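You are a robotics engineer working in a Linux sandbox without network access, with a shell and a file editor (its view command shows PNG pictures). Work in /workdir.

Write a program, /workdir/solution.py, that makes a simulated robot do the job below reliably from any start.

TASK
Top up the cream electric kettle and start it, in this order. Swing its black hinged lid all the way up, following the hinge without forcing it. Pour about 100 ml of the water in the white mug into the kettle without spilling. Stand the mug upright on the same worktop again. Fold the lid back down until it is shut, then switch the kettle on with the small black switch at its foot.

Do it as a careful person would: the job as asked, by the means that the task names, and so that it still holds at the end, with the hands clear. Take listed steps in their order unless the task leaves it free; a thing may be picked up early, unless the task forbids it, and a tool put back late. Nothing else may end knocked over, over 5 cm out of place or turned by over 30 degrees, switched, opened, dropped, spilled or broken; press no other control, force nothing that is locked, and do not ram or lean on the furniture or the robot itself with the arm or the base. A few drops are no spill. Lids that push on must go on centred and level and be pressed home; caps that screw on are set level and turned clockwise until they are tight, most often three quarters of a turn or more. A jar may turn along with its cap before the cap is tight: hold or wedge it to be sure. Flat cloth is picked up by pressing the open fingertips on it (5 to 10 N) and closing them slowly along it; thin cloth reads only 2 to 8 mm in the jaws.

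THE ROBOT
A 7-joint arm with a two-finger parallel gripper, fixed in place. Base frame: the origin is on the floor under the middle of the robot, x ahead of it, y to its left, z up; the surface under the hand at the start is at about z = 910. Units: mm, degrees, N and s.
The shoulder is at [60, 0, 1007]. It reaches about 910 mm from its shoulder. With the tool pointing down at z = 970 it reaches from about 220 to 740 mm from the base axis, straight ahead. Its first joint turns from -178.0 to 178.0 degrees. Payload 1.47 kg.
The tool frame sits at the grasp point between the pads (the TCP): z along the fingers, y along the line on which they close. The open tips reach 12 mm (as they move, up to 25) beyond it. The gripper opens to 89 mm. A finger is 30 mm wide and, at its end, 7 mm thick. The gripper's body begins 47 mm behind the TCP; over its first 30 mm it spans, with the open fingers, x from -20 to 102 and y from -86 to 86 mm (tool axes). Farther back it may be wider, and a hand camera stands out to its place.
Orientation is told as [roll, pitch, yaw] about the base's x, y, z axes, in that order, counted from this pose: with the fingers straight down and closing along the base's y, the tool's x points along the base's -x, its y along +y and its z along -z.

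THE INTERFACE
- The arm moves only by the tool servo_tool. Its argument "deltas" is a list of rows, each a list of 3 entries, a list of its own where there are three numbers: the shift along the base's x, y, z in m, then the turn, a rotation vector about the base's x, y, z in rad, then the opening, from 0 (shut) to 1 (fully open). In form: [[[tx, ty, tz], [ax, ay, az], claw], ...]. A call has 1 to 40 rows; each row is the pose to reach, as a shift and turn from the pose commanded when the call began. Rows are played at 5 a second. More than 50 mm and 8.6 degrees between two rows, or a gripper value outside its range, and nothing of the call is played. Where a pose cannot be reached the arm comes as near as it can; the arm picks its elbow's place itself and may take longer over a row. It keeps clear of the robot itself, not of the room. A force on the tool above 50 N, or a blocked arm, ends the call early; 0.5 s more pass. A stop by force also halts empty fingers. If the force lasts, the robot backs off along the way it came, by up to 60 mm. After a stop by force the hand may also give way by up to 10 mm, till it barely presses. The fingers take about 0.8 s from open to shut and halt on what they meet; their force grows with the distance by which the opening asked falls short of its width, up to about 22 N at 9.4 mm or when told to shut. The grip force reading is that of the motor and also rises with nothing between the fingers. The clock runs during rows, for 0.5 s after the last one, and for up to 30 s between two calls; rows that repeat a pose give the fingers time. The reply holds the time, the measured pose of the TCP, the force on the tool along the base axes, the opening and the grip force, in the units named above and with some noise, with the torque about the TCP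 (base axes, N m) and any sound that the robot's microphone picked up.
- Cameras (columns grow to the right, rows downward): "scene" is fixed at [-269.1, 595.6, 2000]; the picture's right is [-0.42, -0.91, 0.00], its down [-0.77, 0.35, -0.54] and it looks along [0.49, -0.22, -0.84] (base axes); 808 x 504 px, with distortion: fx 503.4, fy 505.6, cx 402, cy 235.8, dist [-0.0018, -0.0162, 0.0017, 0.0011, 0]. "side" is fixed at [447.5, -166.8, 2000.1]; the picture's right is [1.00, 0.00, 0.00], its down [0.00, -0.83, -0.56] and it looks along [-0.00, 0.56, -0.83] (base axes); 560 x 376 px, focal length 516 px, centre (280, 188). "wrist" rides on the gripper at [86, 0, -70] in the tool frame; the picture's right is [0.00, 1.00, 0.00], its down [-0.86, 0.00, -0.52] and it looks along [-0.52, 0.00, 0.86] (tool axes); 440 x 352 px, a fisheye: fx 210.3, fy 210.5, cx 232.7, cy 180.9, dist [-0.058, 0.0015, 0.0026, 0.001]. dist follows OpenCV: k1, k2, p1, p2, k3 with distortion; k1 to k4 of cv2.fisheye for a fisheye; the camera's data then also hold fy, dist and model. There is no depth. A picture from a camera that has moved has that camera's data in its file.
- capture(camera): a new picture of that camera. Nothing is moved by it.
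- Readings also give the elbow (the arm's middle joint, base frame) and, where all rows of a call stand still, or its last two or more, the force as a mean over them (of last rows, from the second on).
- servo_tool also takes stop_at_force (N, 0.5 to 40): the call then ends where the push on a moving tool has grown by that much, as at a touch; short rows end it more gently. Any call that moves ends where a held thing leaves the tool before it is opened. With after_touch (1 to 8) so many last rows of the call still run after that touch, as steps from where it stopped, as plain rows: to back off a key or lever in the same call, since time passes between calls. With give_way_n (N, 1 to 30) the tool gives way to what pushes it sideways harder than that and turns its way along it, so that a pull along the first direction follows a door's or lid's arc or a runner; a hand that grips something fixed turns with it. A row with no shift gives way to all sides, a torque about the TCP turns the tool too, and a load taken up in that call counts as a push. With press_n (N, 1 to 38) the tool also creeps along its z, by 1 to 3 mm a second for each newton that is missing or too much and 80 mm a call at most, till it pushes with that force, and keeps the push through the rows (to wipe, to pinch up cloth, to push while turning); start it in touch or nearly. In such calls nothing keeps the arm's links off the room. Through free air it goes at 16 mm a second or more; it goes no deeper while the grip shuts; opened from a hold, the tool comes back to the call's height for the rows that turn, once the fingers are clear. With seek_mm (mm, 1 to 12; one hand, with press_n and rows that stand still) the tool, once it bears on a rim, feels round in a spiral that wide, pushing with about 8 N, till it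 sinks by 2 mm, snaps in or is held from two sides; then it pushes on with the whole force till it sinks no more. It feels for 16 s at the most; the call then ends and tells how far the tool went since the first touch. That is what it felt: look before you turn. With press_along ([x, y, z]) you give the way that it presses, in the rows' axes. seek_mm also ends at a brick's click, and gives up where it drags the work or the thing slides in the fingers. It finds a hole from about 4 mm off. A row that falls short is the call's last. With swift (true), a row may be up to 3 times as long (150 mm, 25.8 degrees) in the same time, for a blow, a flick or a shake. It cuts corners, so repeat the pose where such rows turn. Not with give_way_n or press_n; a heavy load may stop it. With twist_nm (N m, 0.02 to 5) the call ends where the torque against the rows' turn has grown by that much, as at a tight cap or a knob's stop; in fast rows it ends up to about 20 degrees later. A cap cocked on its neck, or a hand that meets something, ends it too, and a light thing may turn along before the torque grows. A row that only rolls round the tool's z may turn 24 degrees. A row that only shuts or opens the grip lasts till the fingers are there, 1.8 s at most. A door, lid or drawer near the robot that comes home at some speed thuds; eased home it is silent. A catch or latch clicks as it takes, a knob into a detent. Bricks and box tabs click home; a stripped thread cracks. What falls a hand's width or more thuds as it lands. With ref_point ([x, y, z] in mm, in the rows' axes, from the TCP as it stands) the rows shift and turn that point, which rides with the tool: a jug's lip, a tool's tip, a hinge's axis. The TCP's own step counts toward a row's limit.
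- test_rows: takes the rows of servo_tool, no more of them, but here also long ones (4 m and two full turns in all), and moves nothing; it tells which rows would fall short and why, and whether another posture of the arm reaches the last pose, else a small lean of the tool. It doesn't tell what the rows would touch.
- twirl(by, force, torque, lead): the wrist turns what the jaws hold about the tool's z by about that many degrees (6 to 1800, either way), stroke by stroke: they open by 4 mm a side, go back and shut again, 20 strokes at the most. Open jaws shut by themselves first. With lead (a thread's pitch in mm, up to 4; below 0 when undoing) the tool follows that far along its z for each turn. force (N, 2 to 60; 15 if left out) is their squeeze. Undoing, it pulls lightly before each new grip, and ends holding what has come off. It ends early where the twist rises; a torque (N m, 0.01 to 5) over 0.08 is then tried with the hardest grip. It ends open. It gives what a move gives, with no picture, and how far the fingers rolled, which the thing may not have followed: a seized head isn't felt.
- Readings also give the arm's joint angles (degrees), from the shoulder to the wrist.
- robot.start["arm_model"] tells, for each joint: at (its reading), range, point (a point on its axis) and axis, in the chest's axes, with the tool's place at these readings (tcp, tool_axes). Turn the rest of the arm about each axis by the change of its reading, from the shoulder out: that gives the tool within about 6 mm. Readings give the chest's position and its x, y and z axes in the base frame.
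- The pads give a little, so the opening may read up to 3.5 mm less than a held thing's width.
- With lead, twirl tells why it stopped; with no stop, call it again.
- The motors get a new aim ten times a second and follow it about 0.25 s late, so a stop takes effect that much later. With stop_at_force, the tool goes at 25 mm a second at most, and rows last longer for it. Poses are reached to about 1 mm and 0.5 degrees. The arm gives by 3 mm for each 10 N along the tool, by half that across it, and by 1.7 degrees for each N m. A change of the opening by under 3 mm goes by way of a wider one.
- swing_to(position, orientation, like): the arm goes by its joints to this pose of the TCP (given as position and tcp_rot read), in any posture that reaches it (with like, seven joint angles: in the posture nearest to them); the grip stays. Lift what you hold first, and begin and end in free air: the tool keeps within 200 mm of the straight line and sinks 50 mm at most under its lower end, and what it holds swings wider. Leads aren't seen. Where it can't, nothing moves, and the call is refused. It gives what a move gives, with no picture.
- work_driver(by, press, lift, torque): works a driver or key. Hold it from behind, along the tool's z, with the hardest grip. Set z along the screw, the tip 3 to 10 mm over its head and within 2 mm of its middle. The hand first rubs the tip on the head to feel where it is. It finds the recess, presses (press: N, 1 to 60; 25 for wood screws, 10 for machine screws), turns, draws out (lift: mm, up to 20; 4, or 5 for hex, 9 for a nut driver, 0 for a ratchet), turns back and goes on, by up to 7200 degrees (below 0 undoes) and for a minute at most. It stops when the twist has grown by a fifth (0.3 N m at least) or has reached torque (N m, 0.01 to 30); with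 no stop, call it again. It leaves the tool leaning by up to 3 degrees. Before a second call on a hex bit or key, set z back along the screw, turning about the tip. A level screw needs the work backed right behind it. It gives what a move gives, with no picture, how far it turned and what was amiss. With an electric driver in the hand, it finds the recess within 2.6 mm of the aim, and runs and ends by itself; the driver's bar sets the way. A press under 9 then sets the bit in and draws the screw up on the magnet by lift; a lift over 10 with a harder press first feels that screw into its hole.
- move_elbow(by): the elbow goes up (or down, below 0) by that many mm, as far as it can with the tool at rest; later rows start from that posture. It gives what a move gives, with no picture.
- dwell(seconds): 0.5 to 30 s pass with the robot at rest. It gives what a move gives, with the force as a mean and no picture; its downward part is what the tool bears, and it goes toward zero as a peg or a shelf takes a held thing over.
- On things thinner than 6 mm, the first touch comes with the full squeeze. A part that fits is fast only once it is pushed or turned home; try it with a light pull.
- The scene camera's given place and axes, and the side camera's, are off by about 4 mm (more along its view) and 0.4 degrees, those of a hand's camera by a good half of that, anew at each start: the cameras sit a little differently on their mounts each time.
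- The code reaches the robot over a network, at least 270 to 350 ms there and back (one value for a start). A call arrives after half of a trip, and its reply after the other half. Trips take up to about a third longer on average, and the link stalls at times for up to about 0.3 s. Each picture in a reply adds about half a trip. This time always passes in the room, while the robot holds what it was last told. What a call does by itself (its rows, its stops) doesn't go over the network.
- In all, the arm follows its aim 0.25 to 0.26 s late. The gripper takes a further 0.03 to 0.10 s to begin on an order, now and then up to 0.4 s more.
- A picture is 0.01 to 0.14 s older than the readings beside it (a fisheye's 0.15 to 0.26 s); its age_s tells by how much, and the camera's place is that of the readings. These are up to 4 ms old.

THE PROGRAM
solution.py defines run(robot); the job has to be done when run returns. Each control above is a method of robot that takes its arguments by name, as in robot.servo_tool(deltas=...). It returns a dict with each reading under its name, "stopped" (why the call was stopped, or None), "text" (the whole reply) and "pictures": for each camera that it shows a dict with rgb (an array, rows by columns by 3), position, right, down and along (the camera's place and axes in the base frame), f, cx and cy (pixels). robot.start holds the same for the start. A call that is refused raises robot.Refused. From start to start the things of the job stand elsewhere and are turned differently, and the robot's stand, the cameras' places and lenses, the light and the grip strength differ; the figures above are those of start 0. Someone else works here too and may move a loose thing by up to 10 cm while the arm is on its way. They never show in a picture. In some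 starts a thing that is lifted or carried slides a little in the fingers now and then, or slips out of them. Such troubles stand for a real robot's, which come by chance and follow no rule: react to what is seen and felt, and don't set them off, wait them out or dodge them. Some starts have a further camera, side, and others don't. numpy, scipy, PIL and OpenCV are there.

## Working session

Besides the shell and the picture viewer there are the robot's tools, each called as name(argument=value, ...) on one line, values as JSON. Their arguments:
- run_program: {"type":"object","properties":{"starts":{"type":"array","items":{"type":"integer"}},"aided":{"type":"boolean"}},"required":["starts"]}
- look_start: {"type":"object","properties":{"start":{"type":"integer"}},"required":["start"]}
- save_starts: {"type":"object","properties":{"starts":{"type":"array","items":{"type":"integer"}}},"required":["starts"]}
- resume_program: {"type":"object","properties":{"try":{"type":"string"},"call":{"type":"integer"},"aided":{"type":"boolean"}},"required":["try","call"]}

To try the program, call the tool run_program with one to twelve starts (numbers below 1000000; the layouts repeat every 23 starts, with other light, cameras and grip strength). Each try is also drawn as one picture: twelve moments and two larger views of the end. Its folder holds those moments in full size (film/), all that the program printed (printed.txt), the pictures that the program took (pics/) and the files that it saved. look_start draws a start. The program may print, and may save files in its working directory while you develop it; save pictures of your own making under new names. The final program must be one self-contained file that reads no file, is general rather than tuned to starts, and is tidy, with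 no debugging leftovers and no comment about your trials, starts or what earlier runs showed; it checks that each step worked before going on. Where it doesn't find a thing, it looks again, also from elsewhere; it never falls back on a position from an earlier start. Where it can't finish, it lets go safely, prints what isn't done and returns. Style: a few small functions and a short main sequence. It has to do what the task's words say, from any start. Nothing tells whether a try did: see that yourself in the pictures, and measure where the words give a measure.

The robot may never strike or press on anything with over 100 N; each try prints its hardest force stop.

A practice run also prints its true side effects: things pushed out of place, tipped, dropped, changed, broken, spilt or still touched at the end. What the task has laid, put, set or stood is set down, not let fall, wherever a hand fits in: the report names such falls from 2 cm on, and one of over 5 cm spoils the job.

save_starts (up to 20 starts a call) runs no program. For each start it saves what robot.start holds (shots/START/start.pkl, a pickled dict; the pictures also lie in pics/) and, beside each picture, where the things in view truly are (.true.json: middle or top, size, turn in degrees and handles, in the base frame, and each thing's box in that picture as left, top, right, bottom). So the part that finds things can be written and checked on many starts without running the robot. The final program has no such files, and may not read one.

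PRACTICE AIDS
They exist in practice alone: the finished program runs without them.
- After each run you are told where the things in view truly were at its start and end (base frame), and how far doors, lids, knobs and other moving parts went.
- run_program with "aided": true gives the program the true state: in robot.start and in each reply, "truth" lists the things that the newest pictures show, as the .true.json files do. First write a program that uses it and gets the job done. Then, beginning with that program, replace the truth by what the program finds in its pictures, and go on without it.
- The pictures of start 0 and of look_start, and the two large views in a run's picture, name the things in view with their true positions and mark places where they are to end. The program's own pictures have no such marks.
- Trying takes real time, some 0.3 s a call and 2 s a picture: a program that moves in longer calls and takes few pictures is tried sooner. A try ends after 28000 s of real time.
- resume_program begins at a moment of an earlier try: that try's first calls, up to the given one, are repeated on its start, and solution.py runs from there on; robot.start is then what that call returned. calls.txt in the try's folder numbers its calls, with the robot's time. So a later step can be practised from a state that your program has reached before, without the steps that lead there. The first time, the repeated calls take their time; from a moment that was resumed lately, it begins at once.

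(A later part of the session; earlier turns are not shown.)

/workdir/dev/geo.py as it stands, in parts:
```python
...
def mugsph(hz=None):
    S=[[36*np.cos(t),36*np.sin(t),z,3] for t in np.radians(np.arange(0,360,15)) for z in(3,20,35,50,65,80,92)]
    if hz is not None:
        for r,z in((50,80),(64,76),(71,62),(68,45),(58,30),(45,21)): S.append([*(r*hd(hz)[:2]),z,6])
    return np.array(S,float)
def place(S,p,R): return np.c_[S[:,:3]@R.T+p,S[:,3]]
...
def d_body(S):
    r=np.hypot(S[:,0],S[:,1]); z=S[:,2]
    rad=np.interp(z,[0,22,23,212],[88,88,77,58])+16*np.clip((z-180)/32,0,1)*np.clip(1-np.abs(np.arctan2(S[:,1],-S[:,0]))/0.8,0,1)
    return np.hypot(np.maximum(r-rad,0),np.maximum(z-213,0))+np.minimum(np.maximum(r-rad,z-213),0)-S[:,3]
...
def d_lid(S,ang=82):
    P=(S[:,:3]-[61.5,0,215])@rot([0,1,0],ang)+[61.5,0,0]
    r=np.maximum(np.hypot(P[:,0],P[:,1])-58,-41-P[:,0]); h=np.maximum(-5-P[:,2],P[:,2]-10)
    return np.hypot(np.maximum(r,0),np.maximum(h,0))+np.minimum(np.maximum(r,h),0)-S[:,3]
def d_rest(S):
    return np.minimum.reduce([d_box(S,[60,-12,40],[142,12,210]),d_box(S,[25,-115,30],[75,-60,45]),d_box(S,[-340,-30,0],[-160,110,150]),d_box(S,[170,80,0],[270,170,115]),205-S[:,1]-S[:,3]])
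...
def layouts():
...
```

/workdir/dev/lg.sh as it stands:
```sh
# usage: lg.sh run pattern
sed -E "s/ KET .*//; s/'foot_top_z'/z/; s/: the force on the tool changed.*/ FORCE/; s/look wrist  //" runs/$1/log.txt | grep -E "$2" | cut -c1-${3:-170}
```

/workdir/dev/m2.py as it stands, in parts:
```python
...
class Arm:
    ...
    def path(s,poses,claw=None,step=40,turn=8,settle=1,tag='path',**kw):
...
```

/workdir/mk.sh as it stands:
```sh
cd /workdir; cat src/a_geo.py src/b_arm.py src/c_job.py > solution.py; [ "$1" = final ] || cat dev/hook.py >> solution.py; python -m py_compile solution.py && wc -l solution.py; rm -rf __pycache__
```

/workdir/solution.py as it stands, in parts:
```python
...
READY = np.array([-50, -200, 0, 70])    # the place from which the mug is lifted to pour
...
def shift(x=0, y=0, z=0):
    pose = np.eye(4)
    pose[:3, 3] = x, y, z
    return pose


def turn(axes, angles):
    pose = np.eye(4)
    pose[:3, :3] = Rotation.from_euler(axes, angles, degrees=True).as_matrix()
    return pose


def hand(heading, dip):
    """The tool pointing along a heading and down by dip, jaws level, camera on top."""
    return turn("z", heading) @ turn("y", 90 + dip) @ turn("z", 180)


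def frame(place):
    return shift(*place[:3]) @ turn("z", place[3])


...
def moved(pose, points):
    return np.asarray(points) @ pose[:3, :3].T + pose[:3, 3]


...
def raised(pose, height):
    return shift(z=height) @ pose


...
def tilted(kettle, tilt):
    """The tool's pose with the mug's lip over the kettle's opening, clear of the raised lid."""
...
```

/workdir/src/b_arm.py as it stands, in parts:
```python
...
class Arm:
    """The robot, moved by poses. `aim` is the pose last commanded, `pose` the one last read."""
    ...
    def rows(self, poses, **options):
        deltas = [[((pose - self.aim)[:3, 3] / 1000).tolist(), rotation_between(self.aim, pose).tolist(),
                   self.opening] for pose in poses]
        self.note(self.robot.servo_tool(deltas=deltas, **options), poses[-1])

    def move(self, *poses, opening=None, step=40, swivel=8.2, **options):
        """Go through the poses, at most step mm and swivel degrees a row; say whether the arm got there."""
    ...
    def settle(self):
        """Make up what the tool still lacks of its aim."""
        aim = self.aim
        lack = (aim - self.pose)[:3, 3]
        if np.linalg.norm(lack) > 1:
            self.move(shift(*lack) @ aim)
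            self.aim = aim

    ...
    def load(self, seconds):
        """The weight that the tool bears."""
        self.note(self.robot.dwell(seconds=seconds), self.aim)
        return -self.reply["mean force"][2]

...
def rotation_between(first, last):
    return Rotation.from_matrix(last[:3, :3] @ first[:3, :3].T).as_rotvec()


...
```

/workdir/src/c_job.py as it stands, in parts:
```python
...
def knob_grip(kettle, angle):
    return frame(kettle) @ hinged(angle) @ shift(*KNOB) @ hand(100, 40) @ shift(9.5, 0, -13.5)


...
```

```bash
cd /workdir && sh dev/lg.sh 019_start105 "^#(4[5-9]|5)" 220; grep -h "MOVED" runs/019_*/log.txt | cut -c1-250 | head; for s in 100 101 102 103 104 105; do echo == $s; grep -E "HELD|pour ->|fit_mug" runs/019_start$s/log.txt | grep -v "look wrist" | sed -E 's/ e \[.* w / w /; s/stopped in row.*HELD/STOP HELD/' | cut -c1-110; done
```

```text
#5 swing_lid/find_kettle 10.2 e [-0.2 0.2 -0.2] q 46 -23 7 106 -3 55 9 F -0.03 -0.14 0.15 T -0.02 -0.02 0.04 w 88.9  
#45 find_mug/look_from 91.5 e [-1.5 -0.2 0.1] q 27 -16 28 122 11 48 -8 F -0.6 0.3 0.7 T -0.01 0.0 0.02 w 88.8  
#46  MUG [355.3 466.3 910.0] 22.0 in tool [7.4 10.1 139.9] {'tilt': 0, z: [910.0, 1005.0]}
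#47 lift_mug/look_from 97.9 e [0.7 1.3 -1.9] q 45 -2 38 122 -61 62 -70 F -0.1 -0.5 -0.2 T 0.02 0.05 -0.02 w 88.8  
#48  MUG [355.3 466.3 910.0] 22.0 in tool [4.6 3.3 110.7] {'tilt': 0, z: [910.0, 1005.0]}
#49 lift_mug 102.6 e [0.4 -0.1 -0.8] q 41 6 34 122 -72 57 -66 F -0.3 0.4 -0.1 T -0.01 0.01 -0.03 w 88.8  
#50 take_mug/grip 105.0 e [0.3 -0.2 -0.4] q 41 6 34 122 -72 57 -66 F 0.06 0.05 0.17 T -0.03 -0.06 0.02 w 78.6  
#51 lift_mug/take_mug 106.9 e [0.4 1.0 0.2] q 41 4 34 121 -69 57 -69 F 1.0 1.0 -4.5 T -0.02 0.05 0.03 w 78.6   HELD [5.2 5.4 31.8] tilt 0 z [929.0, 1024.0]
#52 HELD [5.2 5.4 31.8] tilt 0 z [928.0, 1024.0]  MUG [355.4 468.0 929.0] 23.0 in tool [5.2 5.4 31.8] {'tilt': 0, z: [928.0, 1024.0]}
#53 lift_mug 111.3 e [-0.2 1.9 0.6] q 40 -4 34 103 -53 68 -95 F -1.0 -0.6 -4.7 T 0.0 0.02 -0.02 w 78.6   HELD [4.9 5.5 31.1] tilt 0 z [1111.0, 1206.0]
#54 HELD [5.7 5.5 31.7] tilt 0 z [1111.0, 1206.0]  MUG [354.4 469.0 1111.0] 23.0 in tool [5.7 5.5 31.7] {'tilt': 0, z: [1111.0, 1206.0]}
#55 pour 115.9 e [-62.9 -32.6 22.9] q 64 47 28 23 -66 92 -82 F 0.5 0.1 -4.1 T -0.04 0.03 0.04 w 78.6  |out of reach, approached as far as the arm can: row 16 (row 16: the arm is stretched; short by 6.0 mm and 1.0 degrees
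== 100
     fit_mug -> ([308.1 337.0 911.7 46.2] 0.50)
     fit_mug -> ([308.4 332.1 911.7 46.2] 0.40)
#37 shift_mug/take_mug 69.9 w 78.3   HELD [16.0 9.3 27.2] tilt 0 z [928.0, 1023.0]
#38 ready_mug/shift_mug 77.8 w 78.3   HELD [16.7 8.7 26.5] tilt 0 z [928.0, 1023.0]
#39 shift_mug/stand_mug 82.4 w 78.3 STOP HELD [16.1 9.3 26.3] tilt 0 z [910.0, 1005.0]
     fit_mug -> ([355.3 466.9 911.7 47.0] 0.48)
#53 lift_mug/take_mug 111.4 w 77.1   HELD [6.4 8.2 32.9] tilt 0 z [928.0, 1023.0]
#55 lift_mug 116.0 w 77.1   HELD [6.4 7.8 32.3] tilt 0 z [1111.0, 1206.0]
#57 pour 122.8 w 77.1   HELD [5.9 8.1 32.3] tilt 48 z [1126.0, 1247.0]
#59 pour/load 134.2 w 77.1   HELD [6.0 8.1 32.5] tilt 48 z [1126.0, 1248.0]
#60 pour 137.7 w 77.1   HELD [6.2 7.2 32.2] tilt 48 z [1126.0, 1247.0]
#61 pour/load 139.7 w 77.1   HELD [6.0 7.4 31.7] tilt 48 z [1126.0, 1248.0]
#62 pour/load 150.7 w 77.1   HELD [5.9 7.5 31.8] tilt 48 z [1126.0, 1248.0]
     pour -> 96.84
#64 put_mug_back 156.0 w 77.1   HELD [6.2 8.0 32.8] tilt 1 z [1110.0, 1205.0]
#66 put_mug_back/look_from 159.6 w 77.1   HELD [6.0 7.9 33.0] tilt 1 z [953.0, 1049.0]
#68 put_mug_back/stand_mug 168.8 w 77.1 STOP HELD [5.6 7.2 32.5] tilt 0 z [910.0, 1005.0]
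== 101
     fit_mug -> ([416.1 41.0 912.2 45.5] 0.53)
     fit_mug -> ([414.4 41.8 912.2 45.5] 0.37)
#34 shift_mug/take_mug 61.9 w 78.7   HELD [13.2 -11.8 27.6] tilt 0 z [928.0, 1023.0]
#35 ready_mug/shift_mug 70.3 w 78.7   HELD [13.2 -12.5 28.2] tilt 0 z [927.0, 1023.0]
#36 shift_mug/stand_mug 74.6 w 78.7 STOP HELD [13.0 -11.6 27.7] tilt 0 z [910.0, 1005.0]
     fit_mug -> ([532.4 81.0 912.2 45.2] 0.50)
#51 lift_mug/take_mug 104.2 w 77.7   HELD [5.8 6.6 33.6] tilt 0 z [927.0, 1023.0]
#53 lift_mug 108.3 w 77.7   HELD [6.0 6.9 33.5] tilt 0 z [1109.0, 1205.0]
#55 pour 114.7 w 77.7   HELD [5.9 6.8 33.2] tilt 48 z [1125.0, 1249.0]
#57 pour/load 126.0 w 77.7   HELD [5.8 6.8 33.3] tilt 48 z [1125.0, 1249.0]
#58 pour 129.4 w 77.4   HELD [5.9 6.5 33.6] tilt 48 z [1124.0, 1248.0]
#59 pour/load 131.3 w 77.4   HELD [6.0 6.7 33.4] tilt 48 z [1124.0, 1248.0]
#60 pour/load 142.1 w 77.4   HELD [6.0 6.6 33.4] tilt 48 z [1124.0, 1248.0]
     pour -> 108.05
#62 put_mug_back 147.2 w 77.4   HELD [6.1 6.8 33.5] tilt 0 z [1110.0, 1205.0]
#64 put_mug_back/look_from 150.6 w 77.4   HELD [5.8 6.5 33.7] tilt 0 z [955.0, 1051.0]
#66 put_mug_back/stand_mug 159.7 w 77.4 STOP HELD [5.4 6.2 33.4] tilt 0 z [910.0, 1005.0]
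== 102
     fit_mug -> ([385.5 378.0 911.5 45.1] 0.54)
     fit_mug -> ([384.4 378.2 911.5 45.1] 0.41)
#34 shift_mug/take_mug 61.2 w 79.3   HELD [15.0 -11.1 27.2] tilt 0 z [928.0, 1023.0]
#35 ready_mug/shift_mug 66.1 w 79.3   HELD [14.6 -10.9 26.6] tilt 0 z [928.0, 1023.0]
#36 shift_mug/stand_mug 70.5 w 79.3 STOP HELD [14.2 -11.1 26.5] tilt 0 z [910.0, 1005.0]
     fit_mug -> ([355.9 393.0 911.5 45.9] 0.53)
#50 lift_mug/take_mug 98.6 w 78.3   HELD [5.3 5.4 33.5] tilt 0 z [929.0, 1024.0]
#52 lift_mug 102.9 w 78.3   HELD [5.5 5.8 33.9] tilt 0 z [1110.0, 1205.0]
#54 pour 109.3 w 78.3   HELD [4.9 6.0 33.6] tilt 48 z [1121.0, 1251.0]
#56 pour/load 120.6 w 78.3   HELD [4.8 6.1 33.6] tilt 48 z [1121.0, 1251.0]
#57 pour 124.1 w 78.3   HELD [4.9 5.9 33.0] tilt 48 z [1121.0, 1250.0]
#58 pour/load 125.9 w 78.3   HELD [4.7 5.7 34.0] tilt 48 z [1120.0, 1250.0]
#59 pour/load 136.8 w 78.3   HELD [5.3 5.3 33.3] tilt 48 z [1120.0, 1250.0]
     pour -> 103.98
#61 put_mug_back 141.9 w 78.3   HELD [4.5 5.6 33.5] tilt 0 z [1110.0, 1206.0]
#63 put_mug_back/look_from 145.3 w 78.3   HELD [5.0 5.5 33.2] tilt 0 z [955.0, 1051.0]
#65 put_mug_back/stand_mug 154.5 w 78.3 STOP HELD [4.8 5.6 33.0] tilt 0 z [910.0, 1005.0]
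== 103
     fit_mug -> ([489.0 306.6 912.3 48.2] 0.49)
     fit_mug -> ([489.4 301.4 912.3 48.2] 0.42)
     fit_mug -> ([489.0 306.4 912.3 46.5] 0.51)
     fit_mug -> ([487.8 303.3 912.3 46.5] 0.40)
#44 shift_mug/take_mug 84.1 w 77.1   HELD [16.9 7.3 28.8] tilt 0 z [928.0, 1023.0]
#45 ready_mug/shift_mug 92.3 w 77.1   HELD [16.5 7.9 28.3] tilt 0 z [927.0, 1023.0]
#46 shift_mug/stand_mug 96.6 w 77.1 STOP HELD [17.4 7.7 28.1] tilt 0 z [910.0, 1005.0]
     fit_mug -> ([427.1 394.9 912.3 45.6] 0.49)
#60 lift_mug/take_mug 123.4 w 78.5   HELD [7.5 6.3 34.1] tilt 0 z [926.0, 1021.0]
#62 lift_mug 127.5 w 78.5   HELD [7.1 6.2 34.1] tilt 0 z [1110.0, 1205.0]
#64 pour 133.8 w 78.5   HELD [6.5 6.2 33.9] tilt 48 z [1120.0, 1249.0]
#66 pour/load 145.1 w 78.5   HELD [7.0 5.8 33.3] tilt 48 z [1120.0, 1249.0]
#67 pour 148.7 w 77.5   HELD [5.3 7.2 36.1] tilt 48 z [1126.0, 1248.0]
#68 pour/load 150.5 w 77.5   HELD [5.8 6.9 36.2] tilt 48 z [1126.0, 1247.0]
#69 pour/load 161.3 w 77.5   HELD [5.5 7.0 35.8] tilt 48 z [1126.0, 1247.0]
     pour -> 94.80
#71 put_mug_back 166.5 w 77.5   HELD [7.2 7.6 40.6] tilt 4 z [1101.0, 1204.0]
#73 put_mug_back/look_from 169.8 w 77.5   HELD [12.1 7.3 42.5] tilt 3 z [943.0, 1044.0]
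#75 put_mug_back/stand_mug 177.0 w 77.5 STOP HELD [11.1 7.8 42.0] tilt 3 z [909.0, 1010.0]
== 104
     fit_mug -> ([341.4 357.9 909.8 47.2] 0.59)
     fit_mug -> ([340.7 359.7 909.8 47.2] 0.41)
#35 shift_mug/take_mug 64.7 w 79.0   HELD [13.2 10.2 25.7] tilt 0 z [928.0, 1023.0]
#36 ready_mug/shift_mug 67.0 w 79.0   HELD [13.6 10.6 24.9] tilt 0 z [928.0, 1023.0]
#37 shift_mug/stand_mug 71.5 w 79.0 STOP HELD [13.6 10.0 24.5] tilt 0 z [910.0, 1005.0]
     fit_mug -> ([319.9 357.8 909.8 48.3] 0.56)
#51 lift_mug/take_mug 99.3 w 78.5   HELD [4.3 6.3 32.7] tilt 0 z [927.0, 1023.0]
#53 lift_mug 103.5 w 77.5   HELD [5.2 8.2 33.8] tilt 1 z [1106.0, 1204.0]
#55 pour 110.0 w 77.5   HELD [4.9 7.4 33.4] tilt 49 z [1123.0, 1247.0]
#57 pour/load 121.5 w 77.5   HELD [5.6 7.2 33.0] tilt 49 z [1124.0, 1247.0]
#58 pour 125.1 w 77.5   HELD [4.9 7.6 33.5] tilt 49 z [1124.0, 1248.0]
#59 pour/load 127.0 w 77.5   HELD [4.7 7.9 33.4] tilt 49 z [1124.0, 1247.0]
#60 pour/load 137.9 w 77.5   HELD [4.7 7.9 33.4] tilt 49 z [1124.0, 1247.0]
     pour -> 114.17
#62 put_mug_back 143.2 w 77.5   HELD [5.3 7.4 33.6] tilt 1 z [1107.0, 1205.0]
#64 put_mug_back/look_from 146.7 w 77.1   HELD [10.8 7.9 37.2] tilt 3 z [943.0, 1044.0]
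#66 put_mug_back/stand_mug 154.4 w 77.1 STOP HELD [11.9 7.8 36.8] tilt 2 z [908.0, 1008.0]
== 105
     fit_mug -> ([358.5 340.1 910.7 48.0] 0.58)
     fit_mug -> ([358.9 341.2 910.7 48.0] 0.37)
#35 shift_mug/take_mug 65.8 w 79.1   HELD [12.6 -10.7 25.9] tilt 0 z [927.0, 1022.0]
#36 ready_mug/shift_mug 73.6 w 79.1   HELD [12.7 -10.8 26.3] tilt 0 z [928.0, 1023.0]
#37 shift_mug/stand_mug 78.0 w 79.1 STOP HELD [13.4 -11.1 25.9] tilt 0 z [910.0, 1005.0]
     fit_mug -> ([355.4 467.2 910.7 47.2] 0.58)
#51 lift_mug/take_mug 106.9 w 78.6   HELD [5.2 5.4 31.8] tilt 0 z [929.0, 1024.0]
#53 lift_mug 111.3 w 78.6   HELD [4.9 5.5 31.1] tilt 0 z [1111.0, 1206.0]
#55 pour 115.9 w 78.6  |out of reach, approached as far as the arm can: row 16 (row 16: the arm is stretched; 
```

```bash
cd /workdir && grep "^#55" runs/019_start105/log.txt | cut -c130-600; for s in 100 101 102 103 104; do sh dev/lg.sh 019_start$s "^#[0-9]+ (pour|lift_mug) " 110; done; sh dev/lg.sh 019_start100 "follow_hinge|lift_elbow|carry_knob/grip|lid_angle" 130
```

```text
s far as the arm can: row 16 (row 16: the arm is stretched; short by 6.0 mm and 1.0 degrees)  HELD [5.3 5.4 32.0] tilt 29 z [1142.0, 1269.0]
#51 lift_mug 107.0 e [0.7 -0.4 -0.4] q 4 17 75 121 -80 68 -64 F -1.2 -0.3 0.0 T -0.03 -0.01 -0.01 w 88.8  
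#55 lift_mug 116.0 e [-0.1 -1.1 0.4] q -22 15 109 102 -69 81 -88 F -0.1 -1.2 -4.2 T 0.01 0.0 -0.01 w 77.1   HE
#57 pour 122.8 e [0.4 -0.4 -0.9] q -99 -46 132 43 6 58 -84 F 0.0 -0.5 -4.2 T -0.09 0.0 0.02 w 77.1   HELD [5.9
#60 pour 137.7 e [0.1 -1.1 -1.2] q -98 -45 130 44 8 57 -84 F -1.2 0.3 -3.2 T -0.04 0.0 -0.03 w 77.1   HELD [6.
#48 lift_mug 99.4 e [-1.4 -0.4 -0.2] q 25 -9 3 138 -69 53 -65 F -0.5 0.5 -0.7 T -0.03 -0.02 0.0 w 88.5  
#53 lift_mug 108.3 e [-0.3 0.2 -0.6] q 29 -18 2 117 -54 70 -93 F -0.3 0.4 -4.2 T 0.03 0.03 0.0 w 77.7   HELD [
#55 pour 114.7 e [0.2 0.4 0.2] q 16 17 -3 76 -36 51 -65 F 0.5 0.1 -4.8 T -0.05 0.12 0.02 w 77.7   HELD [5.9 6.
#58 pour 129.4 e [0.1 1.3 -0.4] q 16 17 -2 76 -37 51 -65 F -0.9 0.7 -3.3 T 0.01 0.06 0.01 w 77.4   HELD [5.9 6
#48 lift_mug 95.1 e [-0.5 0.0 -0.3] q 24 -11 43 137 -65 43 -69 F 0.2 0.6 0.1 T -0.01 0.04 0.01 w 88.9  
#52 lift_mug 102.9 e [-0.5 -0.2 0.0] q 32 -22 33 118 -41 57 -103 F 0.5 0.7 -3.9 T -0.01 0.04 0.01 w 78.3   HEL
#54 pour 109.3 e [-0.6 -0.8 0.4] q 30 24 40 71 -56 59 -60 F 0.1 -1.2 -4.0 T -0.04 0.05 -0.01 w 78.3   HELD [4.
#57 pour 124.1 e [-1.1 -0.6 -0.0] q 28 24 42 71 -57 59 -59 F -0.5 -0.3 -3.2 T -0.04 0.04 -0.03 w 78.3   HELD [
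#58 lift_mug 120.0 e [0.1 0.2 0.7] q -28 -22 80 133 -53 24 -82 F -0.5 0.0 -0.2 T 0.02 0.0 -0.01 w 88.8  
#62 lift_mug 127.5 e [0.2 0.4 0.6] q 0 -22 51 115 -31 45 -115 F 1.0 0.1 -3.5 T 0.0 0.05 0.01 w 78.5   HELD [7.
#64 pour 133.8 e [-0.5 0.3 -0.7] q 24 42 60 53 -74 68 -65 F 0.0 0.1 -4.5 T -0.09 0.04 0.01 w 78.5   HELD [6.5 
#67 pour 148.7 e [-0.2 0.8 1.4] q 24 42 60 53 -74 67 -65 F 0.0 0.2 -2.7 T -0.06 0.03 0.0 w 77.5   HELD [5.3 7.
#49 lift_mug 95.7 e [-0.6 -0.0 -0.2] q 38 -20 32 146 -61 44 -70 F 0.0 0.0 0.3 T 0.02 -0.08 0.0 w 88.8  
#53 lift_mug 103.5 e [-0.4 -0.5 -0.7] q 45 -29 23 126 -42 60 -102 F -0.1 0.7 -3.7 T -0.01 0.04 0.02 w 77.5   H
#55 pour 110.0 e [-0.5 -0.3 0.0] q 34 10 28 87 -45 51 -60 F 0.6 -0.8 -4.8 T -0.14 0.03 0.01 w 77.5   HELD [4.9
#58 pour 125.1 e [0.3 -0.5 0.8] q 33 10 28 87 -45 51 -60 F -0.7 0.4 -3.1 T -0.05 0.07 0.0 w 77.5   HELD [4.9 7
     lid_angle -> -0.50
#12 carry_knob/grip 21.2 e [0.2 -1.3 0.1] q 46 20 6 83 2 28 -5 F 0.04 -0.22 -0.05 T -0.02 0.01 -0.03 w 27.3  
#13 carry_knob/grip 23.3 e [1.5 -2.7 0.6] q 46 20 6 83 2 28 -5 F 1.91 -0.71 0.22 T -0.05 -0.15 0.07 w 23.6  
#14 carry_knob/follow_hinge 25.8 e [-0.3 -1.0 -0.5] q 38 20 12 82 25 29 -16 F -1.3 1.3 0.1 T -0.03 0.02 0.05 w 23.6  
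#15 carry_knob/follow_hinge 28.4 e [-0.3 -1.2 -0.4] q 28 20 20 80 46 32 -24 F -1.7 0.4 -0.1 T 0.14 0.04 0.15 w 23.6  
#16 carry_knob/follow_hinge 30.9 e [0.1 -0.8 -0.4] q 20 22 25 81 65 37 -31 F -2.1 -1.0 0.2 T 0.1 0.1 -0.01 w 23.6  
#17 carry_knob/follow_hinge 33.5 e [-0.0 -0.8 -0.6] q 12 24 29 82 81 43 -35 F -1.8 1.2 -1.0 T 0.13 0.11 0.03 w 23.6  
#18 carry_knob/follow_hinge 36.0 e [0.0 -0.1 -0.1] q 7 27 32 84 95 49 -37 F -0.4 0.8 1.8 T -0.04 -0.16 0.01 w 23.6  
#19 carry_knob/grip 37.7 e [0.5 -0.7 -1.2] q 7 27 32 84 95 49 -37 F -0.27 0.56 0.3 T 0.03 -0.03 0.01 w 44.9  
#22 look_at_lid/lift_elbow 42.4 e [-2.0 -1.2 -0.5] q -5 15 30 99 97 62 -39 F 0.7 -0.3 -0.6 T -0.02 -0.03 -0.01 w 44.9  |out of rea
     lid_angle -> 82.00
#73 find_kettle/lift_elbow 183.1 e [-1.6 -0.4 -1.0] q 35 -25 15 107 2 55 6 F 0.8 -0.3 0.0 T -0.03 -0.02 0.01 w 88.8  |out of reach
#76 look_at_lid/lift_elbow 188.4 e [-0.3 0.3 -0.3] q 37 15 -20 98 106 73 -37 F 0.8 -1.0 -0.3 T 0.02 -0.01 0.02 w 44.0  |out of rea
     lid_angle -> 82.00
#80 carry_knob/grip 195.2 e [0.5 -0.1 0.0] q 44 25 -18 84 110 63 -34 F -0.31 -0.29 -0.13 T -0.01 0.04 0.01 w 27.3  
#81 carry_knob/grip 198.1 e [0.8 0.3 -1.4] q 44 25 -18 84 110 63 -34 F -0.81 -0.08 -0.64 T -0.06 -0.16 0.02 w 23.4  
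#82 carry_knob/follow_hinge 201.3 e [0.1 -1.0 0.5] q 49 23 -20 81 96 55 -35 F 0.7 -0.9 -9.3 T -0.1 -0.01 -0.06 w 23.4  
#83 carry_knob/follow_hinge 203.8 e [0.3 -0.1 1.2] q 56 22 -22 79 81 48 -34 F 0.9 -0.6 -8.0 T -0.04 0.05 -0.03 w 23.4  
#84 carry_knob/follow_hinge 206.3 e [-0.2 -1.2 1.8] q 63 21 -25 79 65 41 -32 F 2.4 -2.0 -6.2 T 0.01 0.02 -0.04 w 23.4  
#85 carry_knob/follow_hinge 208.8 e [0.6 -1.6 3.4] q 73 22 -32 79 49 36 -28 F 1.7 -1.9 -5.4 T 0.04 0.09 -0.01 w 23.4  
#86 carry_knob/follow_hinge 211.3 e [-0.3 -1.0 5.1] q 82 24 -39 81 32 32 -23 F 0.2 -2.5 -1.2 T -0.05 0.01 -0.13 w 23.4  
#87 carry_knob/grip 214.2 e [-0.0 -0.8 3.7] q 82 25 -39 80 31 32 -22 F 0.27 0.06 -0.23 T 0.02 0.03 -0.02 w 44.8  |heard: click 
#90 look_at_lid/lift_elbow 218.8 e [-0.4 0.1 -0.1] q 92 6 -44 92 16 34 -14 F 0.1 -0.2 0.4 T 0.03 -0.02 0.03 w 44.8  |out of reach,
     lid_angle -> 0.50
#93 find_kettle/lift_elbow 223.4 e [1.7 0.9 -1.3] q 69 -23 -9 106 -16 56 18 F -0.8 -0.4 0.1 T 0.0 -0.01 0.02 w 88.9  |out of reach
```

```bash
cd /workdir && cat > dev/reach.py <<'EOF'
import sys; sys.path.insert(0,'/workdir/dev'); sys.path.insert(0,'/workdir')
import numpy as np, base, geo
import solution as S
np.set_printoptions(precision=0,suppress=True,linewidth=200)
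LAY=geo.layouts()
def solve(pose,q,j3):
    for _ in range(25):
        q=q.copy(); q[2]+=0.6*(j3-q[2]); q,e=base.ik(pose[:3,3],pose[:3,:3],q)
    return q,e
for i in (13,18,16):
    kp,ky,_,_=LAY[i]; k=np.r_[kp,ky]
    st=S.frame(np.r_[S.moved(S.frame(k),S.READY[:3]),ky+50])
    for j3 in (0,30):
        q=np.array([45,0,j3,110,-53,68,-95.])
        for t in (None,30,39,48,65,80,88):
            P=S.raised(st@S.SIDE_GRIP,200) if t is None else S.tilted(k,t)
            q,e=solve(P,q,j3); print(i,t,S.moved(np.linalg.inv(S.frame(k)),P[:3,3]),np.round(np.linalg.inv(S.frame(k))[:3,:3]@P[:3,2]*100),q,round(e,1))
EOF
sh mk.sh final; python dev/reach.py
```

```text
679 solution.py
13 None [ -54. -205.  270.] [ 52.  62. -59.] [ 76.  -4.   0. 104. -55.  69. -93.] 0.1
13 30 [-74. -44. 318.] [ 47.  56. -68.] [ 78.  49. -36.  23. -11.  84. -89.] 1.4
13 39 [-64. -12. 306.] [ 39.  63. -67.] [ 67.  56.  -0.   9. -37.  83. -82.] 0.1
13 48 [-52.  19. 294.] [ 31.  70. -65.] [ 63.  62.   0.   2. -32.  77. -80.] 0.1
13 65 [-45.  27. 278.] [ 17.  81. -56.] [  68.  118.   -2.   -3.  -40.  144. -118.] 805.0
13 80 [-39.  22. 284.] [  7.  90. -44.] [  62.  111.   -4.   -3.  -39.  153. -112.] 810.9
13 88 [-35.  19. 290.] [  3.  93. -36.] [ 65. 107.   3.  -3. -30. 134. -93.] 716.4
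13 None [ -54. -205.  270.] [ 52.  62. -59.] [ 44.  -5.  30. 104. -53.  67. -94.] 0.1
13 30 [-74. -44. 318.] [ 47.  56. -68.] [ 76.  48. -26.  23. -19.  85. -88.] 1.4
13 39 [-64. -12. 306.] [ 39.  63. -67.] [ 65.  56.  30.  10. -66.  86. -81.] 0.0
13 48 [-52.  19. 294.] [ 31.  70. -65.] [ 63.  62.  30.   2. -62.  78. -79.] 0.1
13 65 [-45.  27. 278.] [ 17.  81. -56.] [-84. -75.  67.  64.  91.  61. 175.] 286.1
13 80 [-39.  22. 284.] [  7.  90. -44.] [-75. -67.  81.  76.  91.  42. 175.] 274.4
13 88 [-35.  19. 290.] [  3.  93. -36.] [-73. -59.  91.  79.  90.  30. 175.] 261.1
18 None [ -54. -205.  270.] [ 52.  62. -59.] [  62.  -12.    0.  113.  -54.   57. -101.] 0.0
18 30 [-74. -44. 318.] [ 47.  56. -68.] [ 60.  27.  -0.  55. -39.  71. -83.] 0.1
18 39 [-64. -12. 306.] [ 39.  63. -67.] [ 56.  29.   0.  56. -35.  61. -79.] 0.1
18 48 [-52.  19. 294.] [ 31.  70. -65.] [ 52.  31.   0.  57. -31.  51. -76.] 0.1
18 65 [-45.  27. 278.] [ 17.  81. -56.] [ 48.  25.   0.  74. -27.  28. -66.] 0.1
18 80 [-39.  22. 284.] [  7.  90. -44.] [ 45.  21.   0.  85. -23.  11. -59.] 0.1
18 88 [-35.  19. 290.] [  3.  93. -36.] [ 44.  20.   0.  89. -19.   2. -57.] 0.0
18 None [ -54. -205.  270.] [ 52.  62. -59.] [  27.  -14.   30.  114.  -45.   51. -105.] 0.0
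18 30 [-74. -44. 318.] [ 47.  56. -68.] [ 43.  30.  30.  53. -56.  77. -78.] 0.1
18 39 [-64. -12. 306.] [ 39.  63. -67.] [ 39.  31.  30.  55. -53.  67. -74.] 0.1
18 48 [-52.  19. 294.] [ 31.  70. -65.] [ 36.  34.  30.  55. -51.  57. -69.] 0.1
18 65 [-45.  27. 278.] [ 17.  81. -56.] [ 27.  28.  30.  72. -48.  34. -56.] 0.1
18 80 [-39.  22. 284.] [  7.  90. -44.] [ 21.  25.  30.  82. -50.  17. -42.] 0.1
18 88 [-35.  19. 290.] [  3.  93. -36.] [ 18.  24.  30.  85. -55.   8. -31.] 0.0
16 None [ -54. -205.  270.] [ 52.  62. -59.] [ 85. -20.   0. 118. -55.  77. -89.] 0.0
16 30 [-74. -44. 318.] [ 47.  56. -68.] [ 74.  12.  -0.  74. -45.  77. -69.] 0.1
16 39 [-64. -12. 306.] [ 39.  63. -67.] [ 69.  12.  -0.  79. -42.  65. -64.] 0.1
16 48 [-52.  19. 294.] [ 31.  70. -65.] [ 64.  12.  -0.  82. -41.  53. -59.] 0.1
16 65 [-45.  27. 278.] [ 17.  81. -56.] [ 59.   7.  -0.  96. -44.  31. -44.] 0.1
16 80 [-39.  22. 284.] [  7.  90. -44.] [ 54.   4.  -0. 104. -54.  15. -25.] 0.1
16 88 [-35.  19. 290.] [  3.  93. -36.] [ 51.   3.  -0. 106. -66.   8.  -7.] 0.1
16 None [ -54. -205.  270.] [ 52.  62. -59.] [ 46. -24.  30. 120. -43.  66. -97.] 0.1
16 30 [-74. -44. 318.] [ 47.  56. -68.] [ 50.  14.  30.  74. -52.  81. -66.] 0.1
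16 39 [-64. -12. 306.] [ 39.  63. -67.] [ 44.  13.  30.  78. -50.  69. -61.] 0.1
16 48 [-52.  19. 294.] [ 31.  70. -65.] [ 39.  14.  30.  82. -49.  57. -55.] 0.1
16 65 [-45.  27. 278.] [ 17.  81. -56.] [ 31.   8.  30.  95. -50.  34. -41.] 0.1
16 80 [-39.  22. 284.] [  7.  90. -44.] [ 25.   4.  30. 104. -57.  17. -22.] 0.1
16 88 [-35.  19. 290.] [  3.  93. -36.] [ 22.   3.  30. 105. -69.   9.  -6.] 0.1
```

```bash
cd /workdir && sed -n 76,84p runs/019_start100/calls.txt; sh dev/lg.sh 019_start100 "fit_kettle|^#7[3-9]" 260 | cut -c1-260 | tail -12; cat > dev/reach2.py <<'EOF'
import sys; sys.path.insert(0,'/workdir/dev'); sys.path.insert(0,'/workdir')
import numpy as np, base, geo
import solution as S
np.set_printoptions(precision=0,suppress=True,linewidth=200)
LAY=geo.layouts()
def solve(pose,q,j3):
    for _ in range(12):
        q=q.copy(); q[2]+=0.6*(j3-q[2]); q,e=base.ik(pose[:3,3],pose[:3,:3],q)
    return q,e
def mugpose(tilt,az,off,lips):
    tilts = (30, 48, 56, 65, 76, 88)
    lip = [np.interp(tilt, tilts, c) for c in zip(*lips)]
    return S.shift(*lip)@S.turn('z',az)@S.turn('y',tilt)@S.shift(-37,0,-95)@S.turn('z',off)
L0=((-35, -70, 320), (-14, -6, 281), (-12, 3, 263), (-11, 6, 253), (-11, 6, 248), (-11, 6, 251))
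for az in (-40,-30,-20,-10):
    r=S.turn('z',az+40); lips=[L0[0]]+[tuple(S.moved(r,l)) for l in L0[1:]]
    out=[]
    for t in (30,39,48,56,65,76,82,88):
        M=mugpose(t,az,65,lips); P=M@S.SIDE_GRIP
        H=geo.place(geo.hand(78),P[:3,3],P[:3,:3]); G=geo.place(geo.mugsph(20),M[:3,3],M[:3,:3])
        row=[t,min(geo.d_body(H).min(),geo.d_rest(H).min()),geo.d_lid(H).min(),geo.d_body(G).min(),geo.d_lid(G).min()]
        for i in (13,18,16,6):
            kp,ky,_,_=LAY[i]; k=np.r_[kp,ky]
            q,e=solve(S.frame(k)@P,np.array([50,25,0,70,-35,60,-80.]),0); row+=[q[3] if e<1 else -1,q[5]]
        out.append(row)
    print('az',az,'cols: tilt, hand-body, hand-lid, mug-body, mug-lid, (J4 J6)x4'); print(np.array(out))
EOF
python dev/reach2.py
```

```text
76 188.4 s move_elbow
77 188.9 s capture
78 191.1 s servo_tool
79 193.7 s servo_tool
80 195.2 s servo_tool
81 198.1 s servo_tool
82 201.3 s servo_tool
83 203.8 s servo_tool
84 206.3 s servo_tool
#73 find_kettle/lift_elbow 183.1 e [-1.6 -0.4 -1.0] q 35 -25 15 107 2 55 6 F 0.8 -0.3 0.0 T -0.03 -0.02 0.01 w 88.8  |out of reach, approached as far as the arm can: row 1 
#74  MUG [356.4 467.0 910.0] 30.0 in tool [-156.6 -46.8 294.3] {'tilt': 0, z: [910.0, 1005.0]}
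     fit_kettle -> ([531.6 572.6 907.1 -44.8] 0.15)
#75 swing_lid/look_at_lid 187.1 e [-0.3 0.4 -0.3] q 37 15 -20 98 106 73 -37 F 0.3 0.1 0.5 T 0.0 0.0 0.02 w 44.0  
#76 look_at_lid/lift_elbow 188.4 e [-0.3 0.3 -0.3] q 37 15 -20 98 106 73 -37 F 0.8 -1.0 -0.3 T 0.02 -0.01 0.02 w 44.0  |out of reach, approached as far as the arm can: row 1 
#77  MUG [356.4 467.0 910.0] 30.0 in tool [-265.1 188.2 44.1] {'tilt': 0, z: [910.0, 1005.0]}
     fit_kettle -> ([533.0 571.3 911.4 -45.2] 0.14)
#78 swing_lid/carry_knob 191.1 e [-0.8 0.6 -0.5] q 43 22 -19 88 109 65 -35 F -0.9 -0.3 -0.3 T 0.01 -0.02 -0.01 w 44.0  
#79 swing_lid/carry_knob 193.7 e [0.5 -0.0 0.2] q 44 25 -18 84 110 63 -34 F 0.8 0.0 -0.4 T 0.01 -0.01 0.01 w 44.0  
     fit_kettle -> ([530.1 572.8 910.6 -45.0] 0.21)
     fit_kettle -> ([529.8 572.1 909.8 -45.0] 0.18)
     fit_kettle -> ([530.5 571.2 907.7 -45.2] 0.22)
az -40 cols: tilt, hand-body, hand-lid, mug-body, mug-lid, (J4 J6)x4
[[ 30.  79.  89.  26.  59.  -1.  84.  55.  71.  74.  77.  86.  67.]
 [ 39.  53.  80.  14.  49.  35.  74.  56.  61.  79.  65.  89.  55.]
 [ 48.  37.  75.  13.  41.  42.  62.  57.  51.  82.  53.  90.  44.]
 [ 56.  24.  59.  12.  40.  56.  48.  66.  40.  89.  42.  96.  33.]
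 [ 65.  19.  49.  14.  38.  67.  36.  74.  28.  96.  31. 102.  22.]
 [ 76.  20.  38.  21.  34.  77.  22.  82.  15. 103.  19. 108.  10.]
 [ 82.  24.  33.  28.  31.  80.  16.  86.   9. 105.  13. 111.   3.]
 [ 88.  25.  29.  35.  28.  83.  10.  89.   2. 106.   8. 113.  -3.]]
az -30 cols: tilt, hand-body, hand-lid, mug-body, mug-lid, (J4 J6)x4
[[ 30.  81.  89.  29.  71.  53.  70.  68.  60.  84.  67.  94.  57.]
 [ 39.  54.  79.  14.  61.  57.  60.  68.  51.  88.  55.  96.  46.]
 [ 48.  37.  68.  10.  51.  59.  49.  68.  42.  91.  43.  97.  35.]
 [ 56.  24.  51.  10.  52.  67.  38.  73.  32.  96.  32. 102.  26.]
 [ 65.  19.  39.  13.  51.  75.  27.  80.  22. 102.  22. 107.  16.]
 [ 76.  20.  30.  20.  46.  83.  14.  86.  12. 108.   9. 112.   6.]
 [ 82.  24.  24.  27.  43.  86.   7.  88.   8. 111.   2. 112.   3.]
 [ 88.  25.  19.  35.  40.  89.   1.  88.   5. 114.  -4. 110.   3.]]
az -20 cols: tilt, hand-body, hand-lid, mug-body, mug-lid, (J4 J6)x4
[[ 30.  82.  88.  33.  75.  67.  59.  77.  50.  93.  57. 101.  48.]
 [ 39.  55.  77.  15.  64.  68.  49.  76.  42.  95.  46. 102.  38.]
 [ 48.  37.  60.   7.  54.  69.  40.  74.  36.  97.  34. 102.  30.]
 [ 56.  24.  42.   8.  57.  74.  31.  78.  28. 102.  25. 105.  22.]
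 [ 65.  19.  29.  13.  57.  80.  22.  82.  22. 106.  16. 108.  17.]
 [ 76.  20.  19.  19.  54.  86.  13.  85.  18. 111.   7. 109.  14.]
 [ 82.  24.  15.  27.  51.  87.  10.  85.  18. 111.   4. 109.  15.]
 [ 88.  25.  10.  34.  46.  87.   8.  85.  18. 109.   4. 108.  17.]]
az -10 cols: tilt, hand-body, hand-lid, mug-body, mug-lid, (J4 J6)x4
[[ 30.  83.  87.  39.  78.  76.  49.  84.  43.  99.  48. 106.  41.]
 [ 39.  56.  75.  19.  65.  76.  42.  82.  38. 101.  38. 106.  34.]
 [ 48.  37.  52.   5.  55.  75.  35.  78.  34. 102.  29. 104.  29.]
 [ 56.  24.  33.   6.  60.  78.  29.  80.  30. 105.  22. 106.  25.]
 [ 65.  19.  19.  10.  61.  81.  23.  81.  29. 107.  17. 107.  24.]
 [ 76.  20.   7.  19.  60.  84.  20.  82.  29. 108.  15. 107.  26.]
 [ 82.  24.   3.  26.  57.  84.  21.  83.  30. 108.  16. 107.  29.]
 [ 88.  25.  -0.  34.  52.  84.  22.  83.  32. 108.  18. 107.  32.]]
```

```bash
cd /workdir && cat src/a_geo.py src/b_arm.py src/c_job.py > solution.py && cat >> solution.py <<'EOF'


def run(robot):
    arm = Arm(robot); arm.opening = 0.2
    log = open('log.txt', 'w', buffering=1)
    kettle = np.array([533.0, 571.3, 911.4, -45.2]); true = np.array([531.73, 571.3, 910, -45])
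    arm.aim = knob_grip(kettle, 82)
    def say(tag):
        a = min(np.arange(-5, 90, .1), key=lambda a: np.linalg.norm((knob_grip(true, a) - arm.pose)[:3, 3]))
        P = knob_grip(true, a); r = arm.reply
        print(tag, r['time'], 'a %.1f' % a, 'radial err %.1f' % (P[:3, 1] @ (arm.pose - P)[:3, 3]), 'roterr', np.degrees(rotation_between(P, arm.pose)).round(1), 'F', r.get('mean force') or r['wrist_force'], r['stopped'], [l for l in r['text'].split('\n') if 'hear' in l or 'gave' in l or 'way' in l], file=log)
    say('start')
    for lo, hi in ((82, -2), (0, 84), (82, -2)):
        marks = np.linspace(lo, hi, 4)
        for first, last in zip(marks, marks[1:]):
            ref = knob_grip(kettle, first); arm.aim = ref
            arm.rows([knob_grip(kettle, a) for a in np.linspace(first, last, 11)[1:]] + [knob_grip(kettle, last)], give_way_n=2); say('seg')
        arm.load(1); say('rest')
EOF
```

```text
(no output)
```

resume_program(try="019_start100", call=81)

```text
start 100: the program ran to its end; ended at 230 s after 12 calls; force stops 0; side effects: electric kettle lid is still touched; picture: runs/020_start100/film.png
truly, at the start (base frame, mm): kettle lid middle [534.0, 569.0, 1125.0], turned to -0.0 degrees (shut 0.0, open 82.0); white mug middle [305.0, 319.0, 957.0], turned -103.0 degrees; kettle middle [554.0, 549.0, 1024.0], turned -45.0 degrees; right wash counter worktop top [396.0, 577.0, 910.0], turned -45.0 degrees; kettle switch middle [503.0, 464.0, 948.0], turned to 0.0 degrees (shut 0.0, open 14.0)
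truly, at the end (base frame, mm): kettle lid middle [536.0, 569.0, 1125.0], turned to -0.0 degrees (shut 0.0, open 82.0); white mug middle [372.0, 475.0, 957.0], turned 30.0 degrees; kettle middle [556.0, 549.0, 1024.0], turned -44.0 degrees; right wash counter worktop top [396.0, 577.0, 910.0], turned -45.0 degrees; kettle switch middle [505.0, 463.0, 948.0], turned to 0.0 degrees (shut 0.0, open 14.0); kettle base middle [532.0, 571.0, 921.0], turned -45.0 degrees; kettle plug middle [557.0, 840.0, 1090.0], turned -45.0 degrees; teapot lid middle [370.0, 790.0, 1039.0], turned -45.0 degrees; lid middle [771.0, 502.0, 1017.0], turned -45.0 degrees; kettle base cord middle [539.0, 787.0, 949.0]; tea tin middle [771.0, 502.0, 966.0], turned -45.0 degrees; teapot middle [367.0, 792.0, 969.0], turned -45.0 degrees; teaspoon middle [445.0, 262.0, 917.0], turned 45.0 degrees; top wash counter drawer middle [391.0, 492.0, 787.0], slid to 0.0 (shut 0.0, open 475.0); striped dish cloth middle [172.0, 566.0, 911.0]
truly, parts that move: kettle lid turns from 0 (shut) to 82 (open) degrees: -0 at the start, -0 to 82 on the way, -0 at the end; kettle switch turns from 0 (shut) to 14 (open) degrees: 0 at the start, 0 to 0 on the way, 0 at the end; top wash counter drawer slides from 0 (shut) to 475 (open) mm: 0 at the start, 0 to 0 on the way, 0 at the end; second wash counter drawer slides from 0 (shut) to 475 (open) mm: 0 at the start, 0 to 0 on the way, 0 at the end
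```

```bash
cd /workdir && cat $(ls -d runs/020*)/log.txt | cut -c1-260
```

```text
start 192.5 a 82.5 radial err 0.0 roterr [-0.7 -0.6 -0.2] F [-0.84, 0.02, -0.37] None []
seg 195.9 a 54.6 radial err 0.3 roterr [-0.7 -0.9 -0.5] F [-0.5, 0.3, 3.3] None []
seg 199.3 a 25.8 radial err 0.4 roterr [-0.1 -0.6 -0.4] F [-1.8, 2.1, 3.5] None []
seg 202.8 a 0.2 radial err 0.2 roterr [-1.5 -2.2 -0.5] F [-1.1, -0.8, 7.3] None ['heard: click']
rest 205.1 a 0.2 radial err 0.2 roterr [-1.5 -2.2 -0.5] F [-1.23, 0.09, 7.41] None []
seg 208.5 a 23.5 radial err 2.1 roterr [ 1.5  1.2 -0.1] F [-3.2, 1.6, 3.5] None []
seg 211.9 a 51.6 radial err 2.1 roterr [1.9 1.4 0. ] F [-4.3, 0.2, 5.1] None []
seg 215.3 a 82.9 radial err 0.7 roterr [-0.6 -1.  -0. ] F [-1.1, 0.9, 7.2] None []
rest 217.6 a 83.2 radial err 0.6 roterr [-0.8 -1.3 -0.1] F [-0.96, -0.13, 6.35] None []
seg 221.0 a 54.9 radial err 1.0 roterr [-0.8 -1.3 -0.1] F [-2.4, -0.9, 5.3] None []
seg 224.5 a 24.9 radial err 2.3 roterr [ 0.4  0.4 -0.1] F [-3.4, 0.1, 2.5] None []
seg 228.0 a -0.4 radial err 1.8 roterr [-1.  -1.6 -0.4] F [-0.8, 0.6, 7.5] None ['heard: click']
rest 230.2 a -0.4 radial err 1.9 roterr [-1.  -1.6 -0.4] F [-1.04, -0.03, 6.24] None []
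```

```bash
cd /workdir && cat src/a_geo.py src/b_arm.py src/c_job.py > solution.py && cat >> solution.py <<'EOF'


def run(robot):
    arm = Arm(robot); arm.opening = 0.2
    log = open('log.txt', 'w', buffering=1)
    kettle = np.array([533.0, 571.3, 911.4, -45.2]); true = np.array([531.73, 571.3, 910, -45])
    arm.aim = knob_grip(kettle, 82)
    def say(tag):
        a = min(np.arange(-5, 90, .1), key=lambda a: np.linalg.norm((knob_grip(true, a) - arm.pose)[:3, 3]))
        P = knob_grip(true, a); r = arm.reply; F = np.array(r.get('mean force') or r['wrist_force'])
        print(tag, r['time'], 'a %.1f' % a, 'rad %.1f' % (P[:3, 1] @ (arm.pose - P)[:3, 3]), 'e', (P[:3, :3].T @ (arm.pose - arm.aim)[:3, 3]).round(1), 'Ftool', (P[:3, :3].T @ F).round(1), kettle.round(1), r['stopped'], [l for l in r['text'].split('\n') if 'hear' in l], file=log)
    say('start')
    jaws = arm.pose[:3, 1]
    kettle = kettle + np.r_[jaws * (jaws @ (arm.pose - arm.aim)[:3, 3]), 0]
    for lo, hi in ((82, -1.5), (0, 83.5), (82, -1.5)):
        marks = np.linspace(lo, hi, 8)
        for first, last in zip(marks, marks[1:]):
            arm.move(*[knob_grip(kettle, a) for a in np.linspace(first, last, 5)], stop_at_force=15); say('seg')
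            jaws = arm.pose[:3, 1]
            kettle = kettle + np.r_[jaws * (jaws @ arm.reply['wrist_force']) * 0.25, 0]
        arm.settle(); say('settle')
EOF
```

```text
(no output)
```

resume_program(try="019_start100", call=81)

```text
start 100: the program ran to its end; ended at 248 s after 24 calls; force stops 0; side effects: electric kettle lid is still touched; picture: runs/021_start100/film.png
truly, at the start (base frame, mm): kettle lid middle [534.0, 569.0, 1125.0], turned to -0.0 degrees (shut 0.0, open 82.0); white mug middle [305.0, 319.0, 957.0], turned -103.0 degrees; kettle middle [554.0, 549.0, 1024.0], turned -45.0 degrees; right wash counter worktop top [396.0, 577.0, 910.0], turned -45.0 degrees; kettle switch middle [503.0, 464.0, 948.0], turned to 0.0 degrees (shut 0.0, open 14.0)
truly, at the end (base frame, mm): kettle lid middle [535.0, 568.0, 1125.0], turned to -0.0 degrees (shut 0.0, open 82.0); white mug middle [372.0, 475.0, 957.0], turned 30.0 degrees; kettle middle [554.0, 548.0, 1024.0], turned -45.0 degrees; right wash counter worktop top [396.0, 577.0, 910.0], turned -45.0 degrees; kettle switch middle [503.0, 463.0, 948.0], turned to 0.0 degrees (shut 0.0, open 14.0); kettle base middle [532.0, 571.0, 921.0], turned -45.0 degrees; kettle plug middle [557.0, 840.0, 1090.0], turned -45.0 degrees; teapot lid middle [370.0, 790.0, 1039.0], turned -45.0 degrees; lid middle [771.0, 502.0, 1017.0], turned -45.0 degrees; kettle base cord middle [539.0, 787.0, 949.0]; tea tin middle [771.0, 502.0, 966.0], turned -45.0 degrees; teapot middle [367.0, 792.0, 969.0], turned -45.0 degrees; teaspoon middle [445.0, 262.0, 917.0], turned 45.0 degrees; top wash counter drawer middle [391.0, 492.0, 787.0], slid to 0.0 (shut 0.0, open 475.0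); striped dish cloth middle [172.0, 566.0, 911.0]
truly, parts that move: kettle lid turns from 0 (shut) to 82 (open) degrees: -0 at the start, -0 to 81.4 on the way, -0 at the end; kettle switch turns from 0 (shut) to 14 (open) degrees: 0 at the start, 0 to 0 on the way, 0 at the end; top wash counter drawer slides from 0 (shut) to 475 (open) mm: 0 at the start, 0 to 0 on the way, 0 at the end
```

```bash
cd /workdir && cat $(ls -d runs/021*)/log.txt | cut -c1-160
```

```text
start 192.5 a 82.5 rad 0.0 e [-0.   1.5  0.4] Ftool [-0.9  0.2 -0.1] [533.  571.3 911.4 -45.2] None []
seg 194.8 a 71.0 rad 0.2 e [0.3 0.3 0. ] Ftool [-3.   6.   1.1] [533.3 571.3 909.9 -45.2] None []
seg 197.2 a 59.3 rad -0.1 e [ 0.9 -1.6 -0.5] Ftool [-2.1  2.4  0. ] [533.9 571.2 908.6 -45.2] None []
seg 199.6 a 47.6 rad 0.1 e [ 1.2 -1.9 -1.2] Ftool [ 0.8 -1.3 -0.2] [534.2 571.  908.1 -45.2] None []
seg 201.9 a 35.6 rad 0.3 e [ 1.3 -1.5 -1.6] Ftool [ 1.9 -3.5 -0.2] [534.  571.1 908.3 -45.2] None []
seg 204.3 a 23.4 rad 0.2 e [ 1.4 -0.8 -1.6] Ftool [ 0.8 -0.5 -0.7] [533.4 571.5 908.8 -45.2] None []
seg 206.8 a 11.8 rad 0.1 e [ 1.9 -0.3 -2.2] Ftool [ 0.3  0.9 -0.1] [533.3 571.6 908.8 -45.2] None []
seg 209.2 a 1.0 rad -0.1 e [ 3.2  0.2 -3.4] Ftool [ 2.  -0.4 -1.3] [533.5 571.4 908.8 -45.2] None ['heard: click']
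settle 210.9 a 1.0 rad -0.2 e [ 3.3  0.1 -3.3] Ftool [ 3.5 -0.5 -5.8] [533.4 571.5 908.8 -45.2] None []
seg 213.4 a 9.6 rad 1.6 e [-2.1 -1.5  1.7] Ftool [-1.5 -1.7 -0.9] [533.4 571.5 908.8 -45.2] None []
seg 216.0 a 21.7 rad 1.7 e [-2.1 -1.   1.9] Ftool [-1.4 -2.3 -1.2] [533.1 571.7 908.9 -45.2] None []
seg 218.5 a 34.0 rad 1.4 e [-1.5 -0.6  1.8] Ftool [ 0.8 -3.2  1.8] [532.6 572.  909.1 -45.2] None []
seg 220.9 a 46.5 rad 1.4 e [-1.1  0.5  1.1] Ftool [-0.4 -2.2  2.6] [532.1 572.4 909.5 -45.2] None []
seg 223.2 a 58.6 rad 1.3 e [-0.6  0.9  1.1] Ftool [-2.  -2.2  0.2] [531.8 572.5 909.9 -45.2] None []
seg 225.5 a 70.9 rad 1.1 e [0.2 1.3 0.9] Ftool [-0.8 -3.  -1.8] [531.5 572.7 910.4 -45.2] None []
seg 227.8 a 82.5 rad 0.8 e [0.2 1.3 0.8] Ftool [ 1.5 -3.6  2.4] [531.3 572.7 911.1 -45.2] None []
settle 229.5 a 82.5 rad 0.8 e [0.1 1.3 0.6] Ftool [ 0.9 -2.4  1.6] [531.1 572.7 912.  -45.2] None []
seg 231.9 a 69.5 rad 0.7 e [-0.5  2.6 -0.1] Ftool [ 1.3 -1.3  2.5] [531.1 572.7 912.  -45.2] None []
seg 234.3 a 57.5 rad 0.8 e [-1.5  3.1  0. ] Ftool [1.3 0.2 4. ] [531.  572.7 912.3 -45.2] None []
seg 236.8 a 45.5 rad 1.2 e [-2.2  3.3  0.7] Ftool [0.5 2.4 3.1] [531.  572.7 912.2 -45.2] None []
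seg 239.1 a 33.7 rad 1.4 e [-2.2  2.9  1.1] Ftool [-1.3  5.2  0.2] [531.3 572.5 911.8 -45.2] None []
seg 241.4 a 22.1 rad 1.6 e [-2.   1.7  0.9] Ftool [-1.3  4.6  2.2] [532.3 571.9 911.1 -45.2] None []
seg 243.8 a 11.4 rad 1.3 e [-0.5  0.9 -0.3] Ftool [-0.2  2.3  1.3] [533.1 571.3 910.7 -45.2] None []
seg 246.1 a 0.8 rad 0.9 e [ 0.9  0.7 -2. ] Ftool [4.1 1.9 0.3] [533.6 571.  910.6 -45.2] None ['heard: click']
settle 247.6 a 0.8 rad 0.9 e [ 0.9  0.7 -1.9] Ftool [ 5.   2.9 -3.6] [534.  570.7 910.6 -45.2] None []
```

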